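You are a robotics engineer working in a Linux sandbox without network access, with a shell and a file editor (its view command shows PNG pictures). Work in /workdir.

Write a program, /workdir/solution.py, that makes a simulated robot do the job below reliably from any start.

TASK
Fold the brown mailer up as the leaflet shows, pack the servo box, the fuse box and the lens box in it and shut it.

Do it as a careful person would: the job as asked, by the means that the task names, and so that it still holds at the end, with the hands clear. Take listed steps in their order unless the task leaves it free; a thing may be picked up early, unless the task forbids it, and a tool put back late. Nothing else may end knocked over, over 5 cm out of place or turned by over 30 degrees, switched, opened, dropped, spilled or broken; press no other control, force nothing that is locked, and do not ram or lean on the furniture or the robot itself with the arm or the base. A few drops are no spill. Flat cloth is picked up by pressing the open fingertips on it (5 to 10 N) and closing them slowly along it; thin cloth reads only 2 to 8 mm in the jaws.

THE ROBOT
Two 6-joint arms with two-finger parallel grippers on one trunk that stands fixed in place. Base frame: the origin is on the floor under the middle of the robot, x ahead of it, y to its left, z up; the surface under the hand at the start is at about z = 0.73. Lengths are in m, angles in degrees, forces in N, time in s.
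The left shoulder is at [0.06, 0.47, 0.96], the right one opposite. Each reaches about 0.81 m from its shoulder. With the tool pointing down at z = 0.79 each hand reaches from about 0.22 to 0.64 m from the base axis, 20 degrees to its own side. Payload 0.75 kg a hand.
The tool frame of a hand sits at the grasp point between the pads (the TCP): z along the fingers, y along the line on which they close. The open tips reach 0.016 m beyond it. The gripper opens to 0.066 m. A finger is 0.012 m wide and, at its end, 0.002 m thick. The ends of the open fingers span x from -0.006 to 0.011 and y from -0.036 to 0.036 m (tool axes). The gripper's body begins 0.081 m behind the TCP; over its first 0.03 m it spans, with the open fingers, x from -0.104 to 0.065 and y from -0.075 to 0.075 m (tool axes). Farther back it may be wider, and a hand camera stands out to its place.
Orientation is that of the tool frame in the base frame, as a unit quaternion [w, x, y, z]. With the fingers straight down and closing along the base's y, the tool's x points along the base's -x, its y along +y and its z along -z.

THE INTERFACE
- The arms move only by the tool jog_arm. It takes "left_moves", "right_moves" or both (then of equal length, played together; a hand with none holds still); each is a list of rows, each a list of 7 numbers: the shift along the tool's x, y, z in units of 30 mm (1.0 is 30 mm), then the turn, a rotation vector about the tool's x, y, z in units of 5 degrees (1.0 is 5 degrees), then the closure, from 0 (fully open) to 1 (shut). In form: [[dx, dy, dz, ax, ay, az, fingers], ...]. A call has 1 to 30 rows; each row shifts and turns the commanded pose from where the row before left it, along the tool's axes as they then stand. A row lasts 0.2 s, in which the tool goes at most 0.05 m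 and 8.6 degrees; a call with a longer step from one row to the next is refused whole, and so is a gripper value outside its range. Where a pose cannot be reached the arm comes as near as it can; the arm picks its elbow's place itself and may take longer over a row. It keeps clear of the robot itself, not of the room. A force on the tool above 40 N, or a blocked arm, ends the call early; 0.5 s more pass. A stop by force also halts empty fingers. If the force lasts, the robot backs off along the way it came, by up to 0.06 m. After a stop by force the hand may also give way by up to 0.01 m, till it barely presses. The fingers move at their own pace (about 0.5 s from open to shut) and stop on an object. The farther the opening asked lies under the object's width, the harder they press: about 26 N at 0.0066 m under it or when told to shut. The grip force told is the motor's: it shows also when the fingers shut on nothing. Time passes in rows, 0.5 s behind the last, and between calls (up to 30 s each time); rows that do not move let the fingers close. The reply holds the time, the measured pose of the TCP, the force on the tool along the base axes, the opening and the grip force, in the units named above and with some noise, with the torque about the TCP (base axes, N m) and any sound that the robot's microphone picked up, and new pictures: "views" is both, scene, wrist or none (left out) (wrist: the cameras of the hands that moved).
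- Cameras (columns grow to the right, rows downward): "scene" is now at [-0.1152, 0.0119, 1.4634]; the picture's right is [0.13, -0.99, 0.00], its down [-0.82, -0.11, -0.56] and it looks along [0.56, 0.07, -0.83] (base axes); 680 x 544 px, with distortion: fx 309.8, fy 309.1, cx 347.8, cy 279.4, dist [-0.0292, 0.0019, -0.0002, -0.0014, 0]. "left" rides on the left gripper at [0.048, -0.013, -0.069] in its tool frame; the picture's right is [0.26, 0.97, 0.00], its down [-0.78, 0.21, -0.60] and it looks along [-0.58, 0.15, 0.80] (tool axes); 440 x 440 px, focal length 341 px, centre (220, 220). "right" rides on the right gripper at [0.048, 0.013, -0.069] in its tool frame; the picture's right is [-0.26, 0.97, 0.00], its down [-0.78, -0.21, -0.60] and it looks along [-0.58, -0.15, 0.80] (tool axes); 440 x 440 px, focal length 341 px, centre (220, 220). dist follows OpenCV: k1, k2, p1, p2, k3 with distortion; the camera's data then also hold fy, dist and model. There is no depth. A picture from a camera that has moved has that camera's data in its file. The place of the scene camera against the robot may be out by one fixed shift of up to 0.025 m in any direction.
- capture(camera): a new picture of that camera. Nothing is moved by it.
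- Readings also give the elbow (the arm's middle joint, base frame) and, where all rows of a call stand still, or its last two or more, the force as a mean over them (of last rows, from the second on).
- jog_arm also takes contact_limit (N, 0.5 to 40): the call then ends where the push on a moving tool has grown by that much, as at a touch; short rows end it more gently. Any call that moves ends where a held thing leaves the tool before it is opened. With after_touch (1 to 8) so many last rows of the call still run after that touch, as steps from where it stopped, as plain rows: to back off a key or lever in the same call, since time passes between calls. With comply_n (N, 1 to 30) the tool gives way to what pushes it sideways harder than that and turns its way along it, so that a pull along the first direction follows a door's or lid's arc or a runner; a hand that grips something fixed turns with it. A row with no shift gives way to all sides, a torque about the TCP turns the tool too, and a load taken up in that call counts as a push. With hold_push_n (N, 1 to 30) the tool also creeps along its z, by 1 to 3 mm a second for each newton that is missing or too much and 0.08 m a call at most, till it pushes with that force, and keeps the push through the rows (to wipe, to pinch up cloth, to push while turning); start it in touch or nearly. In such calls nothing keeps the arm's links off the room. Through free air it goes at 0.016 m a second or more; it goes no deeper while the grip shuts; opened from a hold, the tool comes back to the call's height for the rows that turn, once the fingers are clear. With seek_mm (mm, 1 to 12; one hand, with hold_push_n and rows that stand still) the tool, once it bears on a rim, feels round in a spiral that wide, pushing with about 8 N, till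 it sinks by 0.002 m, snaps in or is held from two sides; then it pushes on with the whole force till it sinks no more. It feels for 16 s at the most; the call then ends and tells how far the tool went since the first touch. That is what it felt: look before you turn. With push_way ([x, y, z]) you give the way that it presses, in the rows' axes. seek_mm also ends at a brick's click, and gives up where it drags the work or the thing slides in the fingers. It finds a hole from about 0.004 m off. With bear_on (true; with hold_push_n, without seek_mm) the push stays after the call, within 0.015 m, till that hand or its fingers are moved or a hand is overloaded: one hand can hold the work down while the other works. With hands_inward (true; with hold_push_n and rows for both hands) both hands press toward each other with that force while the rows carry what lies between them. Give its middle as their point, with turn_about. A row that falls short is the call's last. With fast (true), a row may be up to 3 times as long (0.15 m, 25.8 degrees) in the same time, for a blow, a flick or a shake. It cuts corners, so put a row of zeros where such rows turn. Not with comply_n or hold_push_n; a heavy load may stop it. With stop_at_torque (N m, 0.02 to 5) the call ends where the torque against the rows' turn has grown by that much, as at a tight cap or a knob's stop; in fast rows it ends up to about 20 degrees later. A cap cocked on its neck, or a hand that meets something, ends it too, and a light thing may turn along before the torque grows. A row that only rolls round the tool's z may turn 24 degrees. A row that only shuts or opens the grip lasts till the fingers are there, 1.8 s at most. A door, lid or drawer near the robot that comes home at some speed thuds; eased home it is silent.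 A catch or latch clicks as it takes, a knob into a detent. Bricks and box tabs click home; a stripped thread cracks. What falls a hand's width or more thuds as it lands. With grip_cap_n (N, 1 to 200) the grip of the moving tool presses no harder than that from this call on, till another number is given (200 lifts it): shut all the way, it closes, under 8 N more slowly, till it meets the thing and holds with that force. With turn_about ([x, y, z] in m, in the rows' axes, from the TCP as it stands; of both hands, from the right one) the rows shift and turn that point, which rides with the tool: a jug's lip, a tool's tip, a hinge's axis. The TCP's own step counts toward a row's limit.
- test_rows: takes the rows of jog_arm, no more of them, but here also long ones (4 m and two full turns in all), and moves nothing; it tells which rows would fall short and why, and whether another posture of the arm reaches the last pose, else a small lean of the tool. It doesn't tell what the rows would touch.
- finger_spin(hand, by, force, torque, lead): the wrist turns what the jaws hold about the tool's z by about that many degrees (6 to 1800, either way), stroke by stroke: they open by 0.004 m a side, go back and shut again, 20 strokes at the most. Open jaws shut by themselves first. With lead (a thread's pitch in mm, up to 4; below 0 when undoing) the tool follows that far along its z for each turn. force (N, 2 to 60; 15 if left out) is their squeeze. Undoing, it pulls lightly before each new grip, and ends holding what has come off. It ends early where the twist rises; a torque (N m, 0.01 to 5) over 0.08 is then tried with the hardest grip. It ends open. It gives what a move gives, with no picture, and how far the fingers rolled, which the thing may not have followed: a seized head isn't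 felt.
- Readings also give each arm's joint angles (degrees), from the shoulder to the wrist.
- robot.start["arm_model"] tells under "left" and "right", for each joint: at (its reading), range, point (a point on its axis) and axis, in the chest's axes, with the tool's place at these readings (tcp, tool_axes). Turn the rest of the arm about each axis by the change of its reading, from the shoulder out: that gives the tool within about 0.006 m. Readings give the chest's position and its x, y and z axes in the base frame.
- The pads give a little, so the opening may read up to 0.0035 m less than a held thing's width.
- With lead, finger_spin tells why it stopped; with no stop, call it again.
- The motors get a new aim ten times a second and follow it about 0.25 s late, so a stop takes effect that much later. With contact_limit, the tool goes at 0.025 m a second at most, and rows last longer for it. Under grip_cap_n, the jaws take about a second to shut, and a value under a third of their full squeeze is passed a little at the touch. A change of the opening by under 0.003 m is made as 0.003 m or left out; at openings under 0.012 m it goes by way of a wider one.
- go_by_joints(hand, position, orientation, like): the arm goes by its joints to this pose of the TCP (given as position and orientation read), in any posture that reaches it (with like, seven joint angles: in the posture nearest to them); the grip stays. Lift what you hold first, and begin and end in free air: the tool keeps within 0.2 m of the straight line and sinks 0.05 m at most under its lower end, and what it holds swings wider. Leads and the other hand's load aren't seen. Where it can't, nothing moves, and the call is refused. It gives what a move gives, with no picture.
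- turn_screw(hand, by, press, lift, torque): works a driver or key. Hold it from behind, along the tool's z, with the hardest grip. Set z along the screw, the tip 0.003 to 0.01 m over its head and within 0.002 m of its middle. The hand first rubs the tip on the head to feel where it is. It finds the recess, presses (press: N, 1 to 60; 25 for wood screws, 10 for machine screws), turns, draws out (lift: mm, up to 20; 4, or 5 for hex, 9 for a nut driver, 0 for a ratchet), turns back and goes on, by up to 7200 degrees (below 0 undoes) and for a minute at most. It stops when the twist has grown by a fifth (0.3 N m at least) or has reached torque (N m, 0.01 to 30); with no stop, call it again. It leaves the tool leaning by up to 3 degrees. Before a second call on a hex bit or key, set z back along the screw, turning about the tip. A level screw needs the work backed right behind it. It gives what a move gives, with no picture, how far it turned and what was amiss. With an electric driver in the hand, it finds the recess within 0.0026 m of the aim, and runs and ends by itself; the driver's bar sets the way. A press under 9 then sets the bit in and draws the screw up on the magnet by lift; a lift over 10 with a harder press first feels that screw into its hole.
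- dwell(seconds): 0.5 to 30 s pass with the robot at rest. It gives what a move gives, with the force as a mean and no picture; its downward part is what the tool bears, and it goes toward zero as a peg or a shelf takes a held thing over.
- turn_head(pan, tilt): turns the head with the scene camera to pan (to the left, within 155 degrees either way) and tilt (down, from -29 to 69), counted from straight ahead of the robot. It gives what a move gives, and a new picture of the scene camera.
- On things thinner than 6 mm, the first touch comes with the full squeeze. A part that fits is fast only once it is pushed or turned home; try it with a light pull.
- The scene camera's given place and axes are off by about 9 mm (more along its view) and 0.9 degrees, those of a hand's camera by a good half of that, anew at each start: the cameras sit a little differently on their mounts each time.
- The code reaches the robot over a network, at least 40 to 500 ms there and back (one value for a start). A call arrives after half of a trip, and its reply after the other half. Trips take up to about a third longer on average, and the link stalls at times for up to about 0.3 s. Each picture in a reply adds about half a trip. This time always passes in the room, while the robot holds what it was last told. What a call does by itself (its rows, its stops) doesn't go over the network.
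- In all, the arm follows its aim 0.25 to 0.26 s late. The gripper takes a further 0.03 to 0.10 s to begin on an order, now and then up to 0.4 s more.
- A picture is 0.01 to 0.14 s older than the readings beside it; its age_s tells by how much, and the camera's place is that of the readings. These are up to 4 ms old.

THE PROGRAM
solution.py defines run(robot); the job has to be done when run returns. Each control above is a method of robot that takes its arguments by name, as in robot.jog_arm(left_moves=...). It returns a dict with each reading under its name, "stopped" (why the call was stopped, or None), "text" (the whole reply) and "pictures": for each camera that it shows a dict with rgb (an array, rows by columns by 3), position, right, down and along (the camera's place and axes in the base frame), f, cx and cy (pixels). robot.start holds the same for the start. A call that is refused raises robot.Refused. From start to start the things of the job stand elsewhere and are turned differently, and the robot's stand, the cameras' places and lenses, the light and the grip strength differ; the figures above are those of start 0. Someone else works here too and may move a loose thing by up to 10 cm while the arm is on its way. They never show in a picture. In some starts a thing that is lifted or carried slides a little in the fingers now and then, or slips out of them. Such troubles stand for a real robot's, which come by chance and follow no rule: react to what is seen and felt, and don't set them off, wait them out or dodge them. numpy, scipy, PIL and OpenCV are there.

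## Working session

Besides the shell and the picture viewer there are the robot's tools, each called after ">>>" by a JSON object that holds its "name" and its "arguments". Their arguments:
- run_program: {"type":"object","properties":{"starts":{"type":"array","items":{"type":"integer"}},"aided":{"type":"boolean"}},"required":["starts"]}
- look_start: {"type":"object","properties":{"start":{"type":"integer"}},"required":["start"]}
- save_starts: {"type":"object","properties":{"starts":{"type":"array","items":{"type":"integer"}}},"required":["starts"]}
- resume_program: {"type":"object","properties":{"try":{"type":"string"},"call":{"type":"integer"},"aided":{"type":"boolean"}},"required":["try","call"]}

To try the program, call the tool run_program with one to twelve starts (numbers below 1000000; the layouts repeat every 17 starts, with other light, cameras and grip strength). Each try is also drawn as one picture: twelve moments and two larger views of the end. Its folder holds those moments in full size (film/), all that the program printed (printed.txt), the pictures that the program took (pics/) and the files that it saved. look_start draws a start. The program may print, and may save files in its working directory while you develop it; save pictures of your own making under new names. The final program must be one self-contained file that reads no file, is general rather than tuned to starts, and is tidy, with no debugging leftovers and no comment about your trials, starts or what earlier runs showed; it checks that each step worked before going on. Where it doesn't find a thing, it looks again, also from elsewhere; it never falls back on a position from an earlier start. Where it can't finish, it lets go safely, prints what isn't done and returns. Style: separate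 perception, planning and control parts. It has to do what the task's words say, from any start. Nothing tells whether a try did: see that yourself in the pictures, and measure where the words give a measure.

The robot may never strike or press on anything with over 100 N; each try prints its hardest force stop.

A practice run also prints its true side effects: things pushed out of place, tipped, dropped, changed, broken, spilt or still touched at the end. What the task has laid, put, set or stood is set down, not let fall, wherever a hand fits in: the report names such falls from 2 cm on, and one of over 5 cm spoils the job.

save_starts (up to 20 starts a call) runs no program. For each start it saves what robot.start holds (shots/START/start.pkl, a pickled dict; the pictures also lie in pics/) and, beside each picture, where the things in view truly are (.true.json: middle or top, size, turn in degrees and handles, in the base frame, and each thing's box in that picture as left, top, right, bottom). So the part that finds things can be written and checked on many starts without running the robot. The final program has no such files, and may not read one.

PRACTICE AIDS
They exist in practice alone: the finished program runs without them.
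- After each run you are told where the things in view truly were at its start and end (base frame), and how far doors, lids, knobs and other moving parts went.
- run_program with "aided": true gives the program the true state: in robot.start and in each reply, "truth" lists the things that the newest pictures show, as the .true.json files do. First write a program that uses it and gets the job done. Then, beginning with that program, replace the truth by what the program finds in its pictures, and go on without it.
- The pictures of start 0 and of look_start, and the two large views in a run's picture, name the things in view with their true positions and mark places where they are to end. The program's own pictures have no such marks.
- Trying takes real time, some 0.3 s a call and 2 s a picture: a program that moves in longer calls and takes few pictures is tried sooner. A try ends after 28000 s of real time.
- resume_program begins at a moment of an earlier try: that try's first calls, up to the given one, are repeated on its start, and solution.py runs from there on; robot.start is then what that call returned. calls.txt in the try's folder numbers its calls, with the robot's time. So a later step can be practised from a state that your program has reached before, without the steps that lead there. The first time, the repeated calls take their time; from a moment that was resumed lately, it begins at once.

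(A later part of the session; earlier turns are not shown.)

```bash
cd /workdir; cat src/m_plan.py; cat dev/hook.py dev/mk.py dev/L
```

```text
# ----------------------------------------------------------------------------
# Planning
# ----------------------------------------------------------------------------

def attitude(hand, lean, pitch=0, spin=0):
    """Tool axes in the mailer's frame, from fingers down and closing along v.

    The hand leans toward its own side and pitches toward the lid; a spin of 90 degrees
    turns its camera toward its own side.
    """
    s = SIDE[hand]
    return rot(Y, pitch) @ rot(X, -s * lean) @ rot(Z, -s * spin) @ DOWN


def finger_cloud(pose, finger=0):
    plus, minus = both_fingers(FINGER_POINTS, FULL_OPENING * (1 - pose.grip))
    return pose.position + {1: plus, -1: minus, 0: np.vstack([plus, minus])}[finger] @ pose.axes.T


def body_cloud(pose):
    return pose.position + BODY_POINTS @ pose.axes.T


def distance_map(outline):
    """Distance (m) from an outline on a millimetre grid, with the grid's corner."""
    corner = outline[:, :2].min(0) - 40 * MM
    cells = (outline[:, 1::-1] - corner[::-1]) / MM
    outside = np.ones(tuple(np.ceil(cells.max(0)[::-1]).astype(int) + 41), np.uint8)
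    cv2.fillPoly(outside, [np.round(cells).astype(np.int32)], 0)
    return cv2.distanceTransform(outside, cv2.DIST_L2, 5) * MM, corner


PANEL_DISTANCE = {name: distance_map(panel.outline) for name, panel in PANELS.items()}


def beside_panel(name, flat):
    """How far points in flat coordinates lie beside a panel's outline (40 mm at most)."""
    distance, corner = PANEL_DISTANCE[name]
    cells = np.clip(np.round((flat[:, :2] - corner) / MM).astype(int), 0, np.array(distance.shape) - 1)
    return distance[cells[:, 0], cells[:, 1]]


def panel_gap(frames, name, points):
    flat = (points - frames[name][1]) @ frames[name][0]
    return np.hypot(beside_panel(name, flat), flat[:, 2] - CARD / 2).min() - CARD / 2


def pushing_pose(belief, hinge, angle, spot, axes, grip=1.0, finger=0, panel=None, folds=None):
    """The pose whose fingers hold a hinge at an angle by bearing on a panel's outer face.

    The fingertip is near `spot` (flat u, v in mm); where the finger's flank would meet the panel first,
    the hand stands back by that much.
    """
    panel = panel or hinge
    rotation, shift = belief.frames({**(folds or {}), hinge: angle})[panel]
    pose = at_tip(rotation @ vec(*spot, 0) * MM + shift, axes, grip, finger)
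    flat = (finger_cloud(pose, finger) - shift) @ rotation
    intrusion = flat[beside_panel(panel, flat) < 1.5 * MM, 2].max(initial=0)
    return pose._replace(position=pose.position - intrusion * rotation[:, 2])



JOINT_RANGE = np.radians([(-170, 170), (-100, 68), (22, 160), (-165, 165), (8, 122), (-170, 170)])
CLEARANCE = 14 * MM


def reachable_joints(hand, pose):
    q = upright_joints(hand, pose.position, pose.axes)
    return q if q is not None and np.all((q > JOINT_RANGE[:, 0]) & (q < JOINT_RANGE[:, 1])) else None


def arm_cloud(hand, joints, grip):
    """Points on the fingers, the hand and the forearm."""
    position, axes, pivots, directions = chain(hand, joints)
    pose = Pose(position, axes, grip)
    ring = 35 * MM * np.array([directions[2], -directions[2], *(s * np.cross(*directions[2:4]) for s in (1, -1))])
    forearm = (np.linspace(pivots[2], pivots[3], 16)[:, None] + ring).reshape(-1, 3)
    return np.vstack([finger_cloud(pose)[::4], body_cloud(pose), forearm])


class Obstacles:
    """What a travelling hand keeps clear of: the mailer, the table with its things, and the robot."""

    def __init__(self, frames, others, load=None):
        self.frames, self.others = frames, cKDTree(others)
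        self.load = np.zeros((0, 3)) if load is None else load

    def gap(self, hand, joints, grip):
        position, axes = chain(hand, joints)[:2]
        points = np.vstack([arm_cloud(hand, joints, grip), position + self.load @ axes.T])
        plate = np.hypot(np.maximum(points[:, 0] - 0.18, 0), np.maximum(points[:, 2] - 0.83, 0))
        return min(points[:, 2].min() - TABLE, plate.min(),
                   self.others.query(points[::2], distance_upper_bound=0.04)[0].min() - 5 * MM,
                   *(panel_gap(self.frames, name, points) for name in PANELS))


def joint_line(start, end, step=np.radians(6)):
    return np.linspace(start, end, 2 + int(np.abs(end - start).max() / step))[1:]


def plan_route(obstacles, hand, start, goal, places):
    """Poses that lead from one pose to another through free air, by way of some of the given places."""
    ends = [upright_joints(hand, pose.position, pose.axes) for pose in (start, goal)]
    if ends[0] is None or ends[1] is None:
        raise Failure(f"the {hand} arm cannot reach {np.round(goal.position, 3)}")
    stops = [shifted(pose, Z * lift) for pose in (start, goal) for lift in (0.05, 0.12)]
    stops += [Pose(place, axes, goal.grip) for place in places for axes in (start.axes, goal.axes, DOWN)]
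    nodes = ends + [q for q in (reachable_joints(hand, stop) for stop in stops) if q is not None]
    grip = min(start.grip, goal.grip)
    gaps = [min(obstacles.gap(hand, q, grip), 1.5 * CLEARANCE) for q in nodes]
    places = [chain(hand, q)[0] for q in nodes]

    def cost(a, b):
        return 0.05 + np.linalg.norm(places[a] - places[b]) + 0.08 * np.abs(nodes[a] - nodes[b]).max()

    def free(a, b):
        line = joint_line(nodes[a], nodes[b], np.radians(2))
        needed = np.minimum(CLEARANCE, np.minimum(gaps[a] - MM + 0.5 * MM * np.arange(len(line)),
                                                  gaps[b] - MM + 0.5 * MM * np.arange(len(line))[::-1]))
        return all(obstacles.gap(hand, q, grip) >= need for q, need in zip(line[:-1], needed))

    queue, done = [(0.0, 0.0, [0])], {k for k in range(2, len(nodes)) if gaps[k] < CLEARANCE}
    while queue:
        _, spent, route = heapq.heappop(queue)
        last = route[-1]
        if last in done or (len(route) > 1 and not free(route[-2], last)):
            continue
        if last == 1:
            return [Pose(*chain(hand, q)[:2], goal.grip)
                    for a, b in zip(route, route[1:]) for q in joint_line(nodes[a], nodes[b])]
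        done.add(last)
        for k in set(range(len(nodes))) - done:
            heapq.heappush(queue, (spent + cost(last, k) + cost(k, 1), spent + cost(last, k), route + [k]))
    raise Failure(f"no free way for the {hand} hand")

import pickle, base64, zlib, time as _time
np.set_printoptions(precision=1, suppress=True, linewidth=200)
LOG = open('log.txt', 'w')
_print = print
def print(*a):
    LOG.write(' '.join(str(x) for x in a) + '\n'); LOG.flush()
def fmt(v, n=0): return ','.join(f'{x:.{n}f}' for x in v)
TRUE_NAME = {'front': 'front wall', 'back': 'back wall', 'lid': 'lid', 'tuck': 'tuck flap'}
for _s in SIDE:
    TRUE_NAME.update({_s + ' front ear': _s + ' front ear', _s + ' back ear': _s + ' back ear', _s + ' wing': _s + ' lid wing',
                      _s + ' outer': _s + ' outer wall', _s + ' top': _s + ' wall top', _s + ' inner': _s + ' inner wall'})
def short(n): return ''.join(w[0] for w in n.split())
class Dev:
    calls = 0; truth = {}; seen = set(); derived = set(); log = []; verbose = True; finger = {}; tag = ''
def absorb(r):
    Dev.seen = set(); Dev.derived = set()
    for t in r.get('truth', []):
        n = t['name'].replace('brown mailer ', ''); Dev.truth[n] = t; Dev.seen.add(n)
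    m = Dev.truth.get('brown mailer')
    for w, sign in (('front', -1), ('back', 1)):
        ears = [Dev.truth[f'{s} {w} ear'] for s in SIDE if f'{s} {w} ear' in Dev.seen]
        if m and ears and w + ' wall' not in Dev.seen and Dev.truth.get(w + ' wall', {}).get('now', 0) > 30:
            a = np.mean([vec(*e['axis']) * np.sign(e['axis'][2]) for e in ears], 0); u = rot(Z, m['yaw'] + 90) @ X
            Dev.truth[w + ' wall'] = dict(Dev.truth[w + ' wall'], now=round(float(np.degrees(np.arctan2(a[2], sign * a @ u))), 1)); Dev.derived.add(w + ' wall')
def true_folds(seen=False): return {n: Dev.truth[t]['now'] for n, t in TRUE_NAME.items() if t in Dev.truth and (not seen or t in Dev.seen | Dev.derived)}
def true_text():
    m = Dev.truth.get('brown mailer')
    if not m: return ''
    return f"M{fmt(1000*vec(*m['centre']))},{m['yaw']+90:.0f},t{m['tilt']:.0f} " + ' '.join(f"{short(n)}={a:.0f}" for n, a in true_folds(True).items() if abs(a) > 0.9)
_call = Rig.call
def call(self, name, **kw):
    r = _call(self, name, **kw); Dev.calls += 1; absorb(r)
    hands = [h for h in SIDE if h + '_moves' in kw]
    Dev.log.append(dict(n=Dev.calls, name=name, reply={k: v for k, v in r.items() if k not in ('truth',)}, truth=dict(Dev.truth), seen=set(Dev.seen), x=self.belief.x.copy(), cov=self.belief.cov.copy() if name == 'capture' else None,
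                        arms={h: (self.arms[h].joints.copy(), self.arms[h].slack.copy(), self.arms[h].push.copy()) for h in hands}, tag=Dev.tag))
    extra = [l[:110] for l in r['text'].split('\n') if not l.startswith(('time', 'left_', 'right_', 'chest', 'head pan', 'left joints allow', 'right joints allow')) and 'stops so far' not in l]
    if name == 'capture': extra = [kw['camera']]
    out = f"#{Dev.calls} {Dev.tag}"
    for h in hands:
        out += f" {h[0]}:{fmt(1000*self.belief.axes.T@(self.tip(h,Dev.finger.get(h,0))-self.belief.origin))} e{fmt(1000*self.lag(h))} F{fmt(r[h+'_contact_force'])} w{1000*self.opening(h):.1f}/{r[h+'_finger_force']:.0f}"
    if Dev.verbose or (extra and name != 'capture'): print(out, true_text(), *extra)
    return r
Rig.call = call
def cheat(rig, pose=True):
    b = rig.belief
    for n, a in true_folds().items(): b.reset(FOLD[n], np.radians(a), 1e-4)
    if pose:
        m = Dev.truth['brown mailer']; src = [vec(0, 0)]; dst = [vec(*m['centre'][:2])]
        fr = panel_frames(np.zeros(3), np.eye(3), {n: b.x[k] for n, k in FOLD.items()})
        piv = {'front': (-56.5, 0), 'back': (56.5, 0), 'left outer': (0, 93), 'right outer': (0, -93)}
        for n, p in piv.items():
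            if TRUE_NAME[n] in Dev.seen: src.append(vec(*p) * MM); dst.append(vec(*Dev.truth[TRUE_NAME[n]]['pivot'][:2]))
        src, dst = np.array(src), np.array(dst); a, c = src - src.mean(0), dst - dst.mean(0); y0 = np.radians(m['yaw'] + 90)
        yaw = np.arctan2((a[:, 0] * c[:, 1] - a[:, 1] * c[:, 0]).sum() + 0.004 * np.sin(y0), (a * c).sum() + 0.004 * np.cos(y0))
        return vec(*(dst.mean(0) - turn(Z, yaw)[:2, :2] @ src.mean(0)), yaw)
def sync(rig):
    rig.belief.reset(POSE, cheat(rig), (0.5 * MM, 0.5 * MM, 0.005))
def checkpoint(rig, name, extra=None):
    arms = {h: dict(a.__dict__, goal=tuple(a.goal), command=tuple(a.command)) for h, a in rig.arms.items()}
    pickle.dump(dict(calls=Dev.calls, truth=Dev.truth, x=rig.belief.x, cov=rig.belief.cov, arms=arms, extra=extra), open(f'state_{name}.pkl', 'wb'))
    print(f'== {name} at call {Dev.calls}', true_text())
def begin(robot):
    rig = Rig(robot); extra = None
    if STATE:
        s = pickle.loads(zlib.decompress(base64.b64decode(STATE)))
        Dev.calls, Dev.truth, rig.belief.x, rig.belief.cov, extra = s['calls'], s['truth'], s['x'], s['cov'], s['extra']
        for h, a in s['arms'].items(): rig.arms[h].__dict__.update(a, goal=Pose(*a['goal']), command=Pose(*a['command']))
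    absorb(robot.start)
    return rig, extra
def run(robot):
    rig, extra = begin(robot)
    try: main(rig, extra)
    except Exception:
        import traceback; print(traceback.format_exc()); _print('FAILED')
    pickle.dump(Dev.log, open('log.pkl', 'wb'))
_move = Rig.move
def move(self, paths, *a, **kw):
    if self.belief.spread(POSE)[0] < 0.02:
        fr = self.belief.frames(); up = [n for n in PANELS if fr[n][0][2, 2] < 0.95]; low = {}
        fine = subdivide({h: [self.goal(h)] + list(p) for h, p in paths.items()}, 0.02, 10)
        for h, path in fine.items():
            o = OTHER[h]; tree = cKDTree(body_cloud(fine[o][-1] if o in fine else self.goal(o)))
            for p in path:
                B = body_cloud(p); g = {short(n): panel_gap(fr, n, B) for n in up}
                g['table'] = B[:, 2].min() - TABLE; g['hand'] = tree.query(B[::3], distance_upper_bound=0.03)[0].min()
                g['plate'] = np.hypot(np.maximum(B[:, 0] - 0.18, 0), np.maximum(B[:, 2] - 0.83, 0)).min()
                for k, v in g.items(): low[h[0] + ':' + k] = min(low.get(h[0] + ':' + k, 1), v)
        bad = [f'{k}={1000*v:.0f}' for k, v in low.items() if v < 0.006]
        if bad: print('   near', *bad)
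    return _move(self, paths, *a, **kw)
Rig.move = move
#!/usr/bin/env python3
"""mk.py experiment.py [run stage]: src + hook + experiment -> solution.py"""
import sys,glob,zlib,base64,pickle,py_compile
src=''.join(open(f).read() for f in sorted(glob.glob('/workdir/src/[a-y]_*.py')))
state=''
if len(sys.argv)>2:
    d=sorted(glob.glob('/workdir/runs/'+sys.argv[2]+'*'))[0]; raw=open(f'{d}/state_{sys.argv[3]}.pkl','rb').read(); state=base64.b64encode(zlib.compress(raw)).decode()
    print('resume',d.split('/')[-1],'call',pickle.loads(raw)['calls'])
open('/workdir/solution.py','w').write(src+f'\nSTATE="{state}"\n'+open('/workdir/dev/hook.py').read()+''.join(open('/workdir/dev/'+f).read() for f in sys.argv[1].split(',')))
py_compile.compile('/workdir/solution.py',doraise=True)
#!/bin/bash
# L [from [to]]: log of the newest run
d=$(ls -dt /workdir/runs/* | head -1); echo $d
awk -v a=${1:-0} -v b=${2:-99999} '/^#/{n=substr($1,2)+0} n>=a && n<=b' $d/log.txt | sed -E "s/ M([0-9]+,-?[0-9]+),73[12],/ M\1,/; s/,t0//" | sed -E "s/ (lfe|l|rw)=-?[015]\b//g" | cut -c1-${3:-220}
```

```bash
cd /workdir; cat dev/x0.py
```

```text
def look_pose(hand, target, distance, axes, grip=0.0):
    s = SIDE[hand]
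    return Pose(target - axes @ (vec(0.048, -s * 0.013, -0.069) + distance * vec(-0.58, s * 0.15, 0.80)), axes, grip)
def home(hand): return Pose(vec(0.33, SIDE[hand] * 0.30, 0.96), DOWN, 0.0)
def calibrate(rig):
    for h in SIDE: rig.jump(h, home(h))
    v = rig.view('scene'); b = rig.belief
    p, s = match_blank(b, v, np.radians(np.arange(-180, 180, 3)))
    b.reset(POSE, p, (0.05, 0.05, 0.3)); b, n = fit_blank(b, v)
    t = cheat(rig); H = np.eye(55)[:3]; K = b.cov @ H.T @ np.linalg.inv(H @ b.cov @ H.T + np.diag([0.0004, 0.0004, 0.004]) ** 2)
    b.x += K @ (t - b.x[:3]); b.cov = b.cov - K @ H @ b.cov; rig.belief = b
    for h, s in SIDE.items():
        for lean, pitch, spin, aim, dist in ((15, 20, 0, (120, 30), 0.3), (35, 0, -20, (130, 60), 0.2), (5, 0, 40, (40, 70), 0.26), (0, 0, 90, (60, 40), 0.3), (5, -15, 150, (30, 100), 0.24), (0, -20, 100, (140, 90), 0.18)):
            rig.go(h, look_pose(h, rig.belief.point(aim[0], s * aim[1], 0), dist, attitude(h, lean, pitch, spin)), hold=1)
            v = rig.view(h); b = rig.belief
            p, sc = match_blank(b, v, b.x[2] + np.radians(np.arange(-12, 13, 3)))
            b2, n = fit_blank(b, v, p if b.spread(ZEROS[h]).max() > 0.015 else None)
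            if n > 60: rig.belief = b2
        rig.go(h, home(h))
def T(t): Dev.tag = t
def look(rig): rig.view('scene'); sync(rig)
def ready(rig, hand, axes, grip):
    return Pose(rig.belief.point(-10, SIDE[hand] * 230, 190), axes, grip)
def above(pose, back=0.06): return shifted(pose, -back * pose.axes[:, 2] + Z * 0.02)
def approach(rig, hand, pose, back=0.06, direct=False):
    pose = shifted(pose, Z * max(0, TABLE + 0.004 - finger_cloud(pose)[:, 2].min()))
    rig.go(hand, *([] if direct else rig.swing(hand, ready(rig, hand, pose.axes, pose.grip))), above(pose, back), pose)
def retire(rig, hand, back=0.06, far=True):
    rig.arms[hand].push = np.zeros(3); pose = rig.goal(hand)
    rig.go(hand, shifted(pose, Z * 0.008), above(pose, back), *([ready(rig, hand, pose.axes, pose.grip)] if far else []))
def anchor(rig, hand, u, v, lean, pitch, spin, force=12):
    b = rig.belief; T('anchor'); Dev.finger[hand] = 0
    approach(rig, hand, at_tip(b.point(u, SIDE[hand] * v, 12), b.axes @ attitude(hand, lean, pitch, spin)))
    rig.shift(hand, -Z * 8 * MM, step=0.004); rig.press([hand], force); sync(rig)
def slide(rig, ends):
    rig.move({h: [p] for h, p in ends.items()}, step=0.008)
    for _ in range(2):
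        rig.move({h: [shifted(rig.goal(h), (ends[h].position - rig.pose(h).position) * (1, 1, 0))] for h in ends}, step=0.004)
def drag(rig, x, y, yaw=0):
    b = rig.belief; T('drag')
    for h, s in SIDE.items(): approach(rig, h, at_tip(b.point(86, s * 70, 12), attitude(h, 30, 5, 0)))
    rig.move({h: [shifted(rig.goal(h), -Z * 8 * MM)] for h in SIDE}, step=0.004); rig.press(list(SIDE), 4)
    start = b.x[:3].copy(); end = vec(x, y, np.radians(yaw)); ends = {}
    for h, s in SIDE.items():
        at = lambda p: vec(*p[:2], 0) + turn(Z, p[2]) @ vec(86, s * 70, 0) * MM
        ends[h] = shifted(rig.goal(h), at(end) - at(start))
    slide(rig, ends)
    for h in SIDE: rig.arms[h].push = np.zeros(3)
    rig.move({h: [shifted(rig.pose(h), Z * 0.01), above(rig.goal(h)), ready(rig, h, rig.goal(h).axes, 1.0)] for h in SIDE})
    look(rig)
def swung(pose, pivot, axis, angle):
    R = rot(axis, angle); return Pose(pivot + R @ (pose.position - pivot), R @ pose.axes, pose.grip)
def hinge_axes(out, flip, roll, tilt):
    y = out * flip
    return rot(np.cross(out, Z), roll) @ rot(y, tilt) @ np.array([np.cross(y, -Z), y, -Z]).T
def nip(rig, hand, panel, spot, flip, tilt, rolls, force=15, cap=6, gap=4, direct=False, stay=False, cap2=6):
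    b = rig.belief; out = b.axes @ PANELS[panel].outward; arm = rig.arms[hand]
    Dev.finger[hand] = -flip; T('nip')
    inner = b.point(*spot, 3.3 + 5.75 * abs(np.sin(np.radians(tilt)))) - (66 - gap) * MM * out
    def pose(roll, width=FULL_OPENING, grip=None):
        p = at_tip(inner + Z * 2.5 * MM * np.sin(np.radians(roll)), hinge_axes(out, flip, roll, tilt), 1 - width / FULL_OPENING, -flip)
        return p if grip is None else p._replace(grip=grip)
    approach(rig, hand, shifted(pose(-2.7), Z * 8 * MM), direct=direct)
    rig.go(hand, shifted(pose(-2.7), -rig.lag(hand) * (1, 1, 0)), step=0.004)
    for k, roll in enumerate(rolls):
        rig.press([hand], force, -flip); T('shut')
        if k == 0: rig.go(hand, pose(-2.7, (66 - gap - 3) * MM), hold=1, grip_cap_n=200)
        rig.grip(hand, 1.0, hold=3, grip_cap_n=cap)
        for to in (4, roll / 2, roll, roll - 22):
            w = rig.opening(hand); arm.pusher = TIP - Y * flip * w / 2
            if to == roll - 22: arm.push = arm.push * 0.7
            T(f'roll{to:.0f}'); rig.go(hand, pose(to, w, 1.0), step_angle=3.5, grip_cap_n=cap if to == roll - 22 else cap2)
        arm.push = -Z * 4
        T('open'); rig.go(hand, pose(to), *([pose(-2.7)] if k + 1 < len(rolls) or stay else []), step_angle=4, grip_cap_n=200)
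def path(rig, hand, poses, tags=None, **kw):
    for k, p in enumerate(poses):
        if tags: T(tags[k])
        rig.go(hand, *p, **kw)
def wide_anchor(rig, hand, force=20, lean=32):
    b = rig.belief; s = SIDE[hand]; T('wide'); Dev.finger[hand] = 0
    approach(rig, hand, at_tip(b.point(0, s * 153, 14), b.axes @ attitude(hand, lean, 0, -90), 0.0))
    rig.shift(hand, -Z * 8 * MM, step=0.004); rig.press([hand], force); sync(rig)
def raise_back(rig, top=102):
    b = rig.belief; T('under'); Dev.finger['right'] = -1
    axes = b.axes @ attitude('right', 52, 0, 0); along = axes[:, 2]
    approach(rig, 'right', at_tip(b.point(184, -145, 4.5), axes, 0.0, -1))
    def hold(a, grip):
        y = np.cross(along, b.axes @ rot(-Y, a) @ X); y *= -1 / np.linalg.norm(y)
        w = np.degrees(np.arctan(np.tan(np.radians(36)) * np.cos(np.radians(a))))
        return at_tip(b.point(184, -110, 1.5, 'right wing', {'back': a, 'right wing': w}), np.array([np.cross(y, along), y, along]).T, grip, -1)
    rig.go('right', at_tip(b.point(184, -112, 4.5), axes, 0.0, -1), hold(0, 0.0), step=0.006)
    T('pinch'); rig.go('right', *[hold(0, g) for g in np.linspace(0.1, 0.9, 9)])
    rig.go('right', hold(0, 1.0), hold=3, grip_cap_n=14)
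    for angles in (np.linspace(8, top, 12), np.linspace(top - 10, top - 42, 4)):
        T(f'back{angles[-1]:.0f}'); rig.go('right', *[hold(a, 1.0) for a in angles], step=0.012)
    T('off'); rig.grip('right', 0.6, grip_cap_n=200); rig.shift('right', -0.05 * along); look(rig)
def push(rig, hand, hinge, top, spot, att, panel=None, gap=0.012, direct=False, stay=False, folds=None, moment=0.0, grip=1.0, finger=0, wait=0):
    """att: function angle -> (lean, pitch, spin)"""
    b = rig.belief; rest = b.fold(hinge); Dev.finger[hand] = finger; T('push'); arm = rig.arms[hand]
    def pose(a): return pushing_pose(b, hinge, a, spot, b.axes @ attitude(hand, *att(a)), grip, finger, panel, folds)
    def normal(a): return b.frames({**(folds or {}), hinge: a})[panel or hinge][0][:, 2]
    radius = abs((vec(*spot, 0) * MM - PANELS[hinge].hinge) @ PANELS[hinge].outward)
    approach(rig, hand, shifted(pose(rest), -gap * normal(rest)), direct=direct)
    angles = np.linspace(rest, top, 2 + int((top - rest) / 7))
    for part in (angles[:len(angles) // 2], angles[len(angles) // 2:]):
        arm.push = normal(part[-1]) * moment / radius
        T(f'push{part[-1]:.0f}'); rig.go(hand, *[pose(a) for a in part], step=0.012 * min(1, radius / 0.1))
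    for k in range(int(np.ceil(wait / 30))): rig.call('dwell', seconds=wait / np.ceil(wait / 30))
    arm.push = np.zeros(3); end = max(rest, 0.55 * top - 15)
    T('back'); rig.go(hand, *[pose(a) for a in np.linspace(top, end, 6)], shifted(pose(end), -gap * normal(end)), step=0.015)
    if not stay: retire(rig, hand)
    look(rig)
def tow(rig, hand, x, y, yaw=0):
    b = rig.belief; T('tow'); rig.press([hand], 9); start = rig.pose(hand)
    R = rot(Z, yaw) @ b.axes.T; way = vec(x, y, TABLE) - b.origin; goal = rig.goal(hand)
    end = Pose(vec(x, y, TABLE) + R @ (start.position - b.origin), R @ goal.axes, goal.grip); end.position[2] = goal.position[2]
    rig.arms[hand].push = rig.arms[hand].push + 2.7 * way / np.linalg.norm(way)
    slide(rig, {hand: end})
    rig.arms[hand].push = -Z * 9; rig.go(hand, end); rig.press([hand], 20); look(rig)
def curl(rig, hand, v, tilt):
    b = rig.belief; a0 = b.fold('front'); arm = rig.arms[hand]; inward = b.axes @ X
    axes = hinge_axes(-inward, 1, 0, tilt); lift = Z * 5.75 * MM * abs(np.sin(np.radians(tilt)))
    Dev.finger[hand] = 1; h0 = 59 * np.sin(np.radians(a0)) - 4
    def pose(a, back=0):
        h = np.interp(a, (55, 90), (h0, 21)); grip = np.interp(a, (a0, 80), (0, 0.67))
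        if a < 84: point = b.point(-115.7, v, 0, 'front', {'front': a}) - Z * h * MM + inward * 0.1 * h * MM
        else: point = b.point(-115.7 + h, v, 0, 'front', {'front': a})
        return shifted(at_tip(point, axes, grip, 1), lift - back * MM * inward)
    T('touch'); arm.push = np.zeros(3); rig.go(hand, pose(a0, 4), grip_cap_n=200)
    arm.pusher = TIP + Y * 0.02; arm.push = 3 * inward; rig.go(hand, pose(a0), hold=1)
    for part in ((a0 + 5, a0 + 10, a0 + 15), (50, 57, 64), (72, 80, 90), (97, 104, 111), (118, 125, 132, 139)):
        arm.push = 4 * inward if part[-1] <= 90 else b.frames({'front': part[-1]})['front'][0][:, 2] * 0.2 / 0.04
        T(f'over{part[-1]:.0f}'); rig.go(hand, *[pose(a) for a in part], step=0.005)
    rig.call('dwell', seconds=10); arm.push = np.zeros(3)
    T('off'); rig.go(hand, *[pose(a) for a in (125, 110, 95, 80)], pose(80, 10), step=0.008)
def ears(rig, hand, top=150):
    s = SIDE[hand]
    push(rig, hand, hand + ' back ear', top, (82, s * 125), lambda a: vec(43, -10, 75) + vec(9, -4, -13) * min(1, a / 138), moment=0.07, wait=10)
    push(rig, hand, hand + ' front ear', top, (-90, s * 125), lambda a: (35, 5, 70), moment=0.07, wait=10)
def wall_pose(b, hand, t, i0):
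    s = SIDE[hand]
    keys = np.array([(0, i0, 44, 0, 90, 0, 0), (45, 48, 30, -8, 125, 0, 0), (80, 70, 12, -20, 172, 0, 4), (90, 80, 6, -24, 180, 55, 8), (90, 100, 3, -24, 180, 58, 8), (90, 135, 0, -24, 180, 46, 8), (90, 160, 0, -24, 180, 28, 8)], float)
    al, be, lean, pitch, spin, w, u = [np.interp(t, range(len(keys)), c) for c in keys.T]
    top = np.interp(be, (i0, 120, 160), (0, 15, 45)); f = {hand + ' outer': al, hand + ' top': top}
    return pushing_pose(b, hand + ' inner', be - top, (u, s * 196), b.axes @ attitude(hand, lean, pitch, spin), 1 - w / 66, s, folds=f), {**f, hand + ' inner': be - top}
def side_wall(rig, hand, upright=None, stop=6):
    b = rig.belief; s = SIDE[hand]; i0 = b.fold(hand + ' inner'); Dev.finger[hand] = s; arm = rig.arms[hand]
    pose = lambda t: wall_pose(b, hand, t, i0)[0]
    first = pose(0); first = shifted(first, Z * max(0, TABLE + 0.004 - finger_cloud(first)[:, 2].min()))
    T('wall'); approach(rig, hand, shifted(first, b.axes @ Y * s * 0.025))
    for t in np.arange(0.5, stop + 0.01, 0.5):
        T(f'wall{t}'); rig.go(hand, *[pose(x) for x in (t - 0.375, t - 0.25, t - 0.125, t)], step=0.008)
        if t == 3 and upright: T('upright'); upright()
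def ear_hold_pose(b, hand, share, lean=55, spin=90, over=10, skew=0):
    s = SIDE[hand]; axes = b.axes @ attitude(hand, lean, 0, spin) @ rot(vec(0.956, 0, 0.292), -s * skew)
    folds = {w: b.fold(w) + share * (92 - b.fold(w)) for w in ('front', 'back')}
    f, k = (b.point(sign * 103.3, s * 133, 1.5, f'{hand} {w} ear', folds) for sign, w in ((-1, 'front'), (1, 'back')))
    width = min(FULL_OPENING, abs((k - f) @ axes[:, 1]) - 14 * MM)
    flank = TIP + vec(np.sign(spin) * (5.75 + 0.3 * over), 0, -over) * MM
    return Pose((f + k) / 2 - axes @ flank, axes, 1 - width / FULL_OPENING), flank
def hold_ears(rig, hand, force=12):
    b = rig.belief.copy(); T('ears'); Dev.finger[hand] = 0; arm = rig.arms[hand]
    first, arm.pusher = ear_hold_pose(b, hand, 0)
    approach(rig, hand, shifted(first, Z * 0.012)); rig.go(hand, shifted(first, -rig.lag(hand) * (1, 1, 0)), step=0.004)
    arm.push = -Z * 6; rig.go(hand, first, hold=1)
    rig.go(hand, *[ear_hold_pose(b, hand, x)[0] for x in np.arange(0.1, 0.61, 0.1)], step=0.002)
    arm.push = -Z * force; rig.go(hand, rig.goal(hand), hold=1); look(rig)
    return [ear_hold_pose(b, hand, x)[0] for x in np.arange(0.7, 1.01, 0.1)]
def true_box(name):
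    t = Dev.truth[name + ' box']; return vec(*t['centre'][:2], TABLE), t['yaw']
def pick(rig, hand, name, across, tilt, spin_near):
    c, yaw = true_box(name); s = SIDE[hand]; T('pick'); Dev.finger[hand] = 0
    yaw = yaw + (90 if across == 'long' else 0)
    yaw = -s * spin_near + wrap(yaw + s * spin_near, 180)
    axes = rot(Z, yaw) @ DOWN @ rot(Y, tilt)
    pose = at_tip(c + Z * 0.007, axes, 0.0)
    rig.go(hand, *rig.swing(hand, shifted(pose, Z * 0.10)), shifted(pose, Z * 0.03)); rig.go(hand, shifted(pose, -rig.lag(hand) * (1, 1, 0)), step=0.01)
    rig.grip(hand, 1.0, hold=3, grip_cap_n=15); rig.shift(hand, Z * 0.03, step=0.015)
def put(rig, hand, pose, high, width):
    T('put'); rig.go(hand, shifted(rig.goal(hand), Z * (TABLE + high - rig.tip(hand)[2])))
    top = shifted(pose, Z * (TABLE + high - (pose.position + pose.axes @ TIP)[2])); rig.go(hand, *rig.swing(hand, top))
    rig.go(hand, pose, step=0.012); rig.grip(hand, 1 - (width + 8) / 66, grip_cap_n=200); rig.go(hand, top._replace(grip=rig.goal(hand).grip))
def nip_top(rig, hand, roll=42, force=15):
    b = rig.belief; s = SIDE[hand]; out = b.axes @ Y * s; arm = rig.arms[hand]; flip = s
    Dev.finger[hand] = -flip; T('nip')
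    inner = b.point(0, s * 152.5, 3.3)
    def pose(roll, width=FULL_OPENING, grip=None):
        p = at_tip(inner + Z * 2.5 * MM * np.sin(np.radians(roll)), hinge_axes(out, flip, roll, 0), 1 - width / FULL_OPENING, -flip)
        return p if grip is None else p._replace(grip=grip)
    approach(rig, hand, shifted(pose(-2.7), Z * 8 * MM))
    for attempt in range(5):
        T('land'); rig.go(hand, shifted(pose(-2.7), -rig.lag(hand) * (1, 1, 0)), step=0.004)
        rig.press([hand], force, -flip); T('shut')
        rig.grip(hand, 1.0, hold=3, grip_cap_n=6); w = rig.opening(hand)
        if w > 62.6 * MM: break
        arm.push = -Z * 4; T('again'); rig.grip(hand, 0.0, grip_cap_n=200)
        here = rig.tip(hand, -flip); inner = inner + out * ((here - inner) @ out + (2 * MM if w < 52 * MM else w - 63.8 * MM))
        arm.push = np.zeros(3); rig.go(hand, shifted(rig.goal(hand), Z * 8 * MM), shifted(pose(-2.7), Z * 8 * MM), step=0.006)
    for to in (4, roll / 2, roll, roll - 22):
        w = rig.opening(hand); arm.pusher = TIP - Y * flip * w / 2
        if to == roll - 22: arm.push = arm.push * 0.7
        T(f'roll{to:.0f}'); rig.go(hand, pose(to, w, 1.0), step_angle=3.5, grip_cap_n=6)
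    arm.push = -Z * 4
    T('open'); rig.go(hand, pose(to), step_angle=4, grip_cap_n=200)
```

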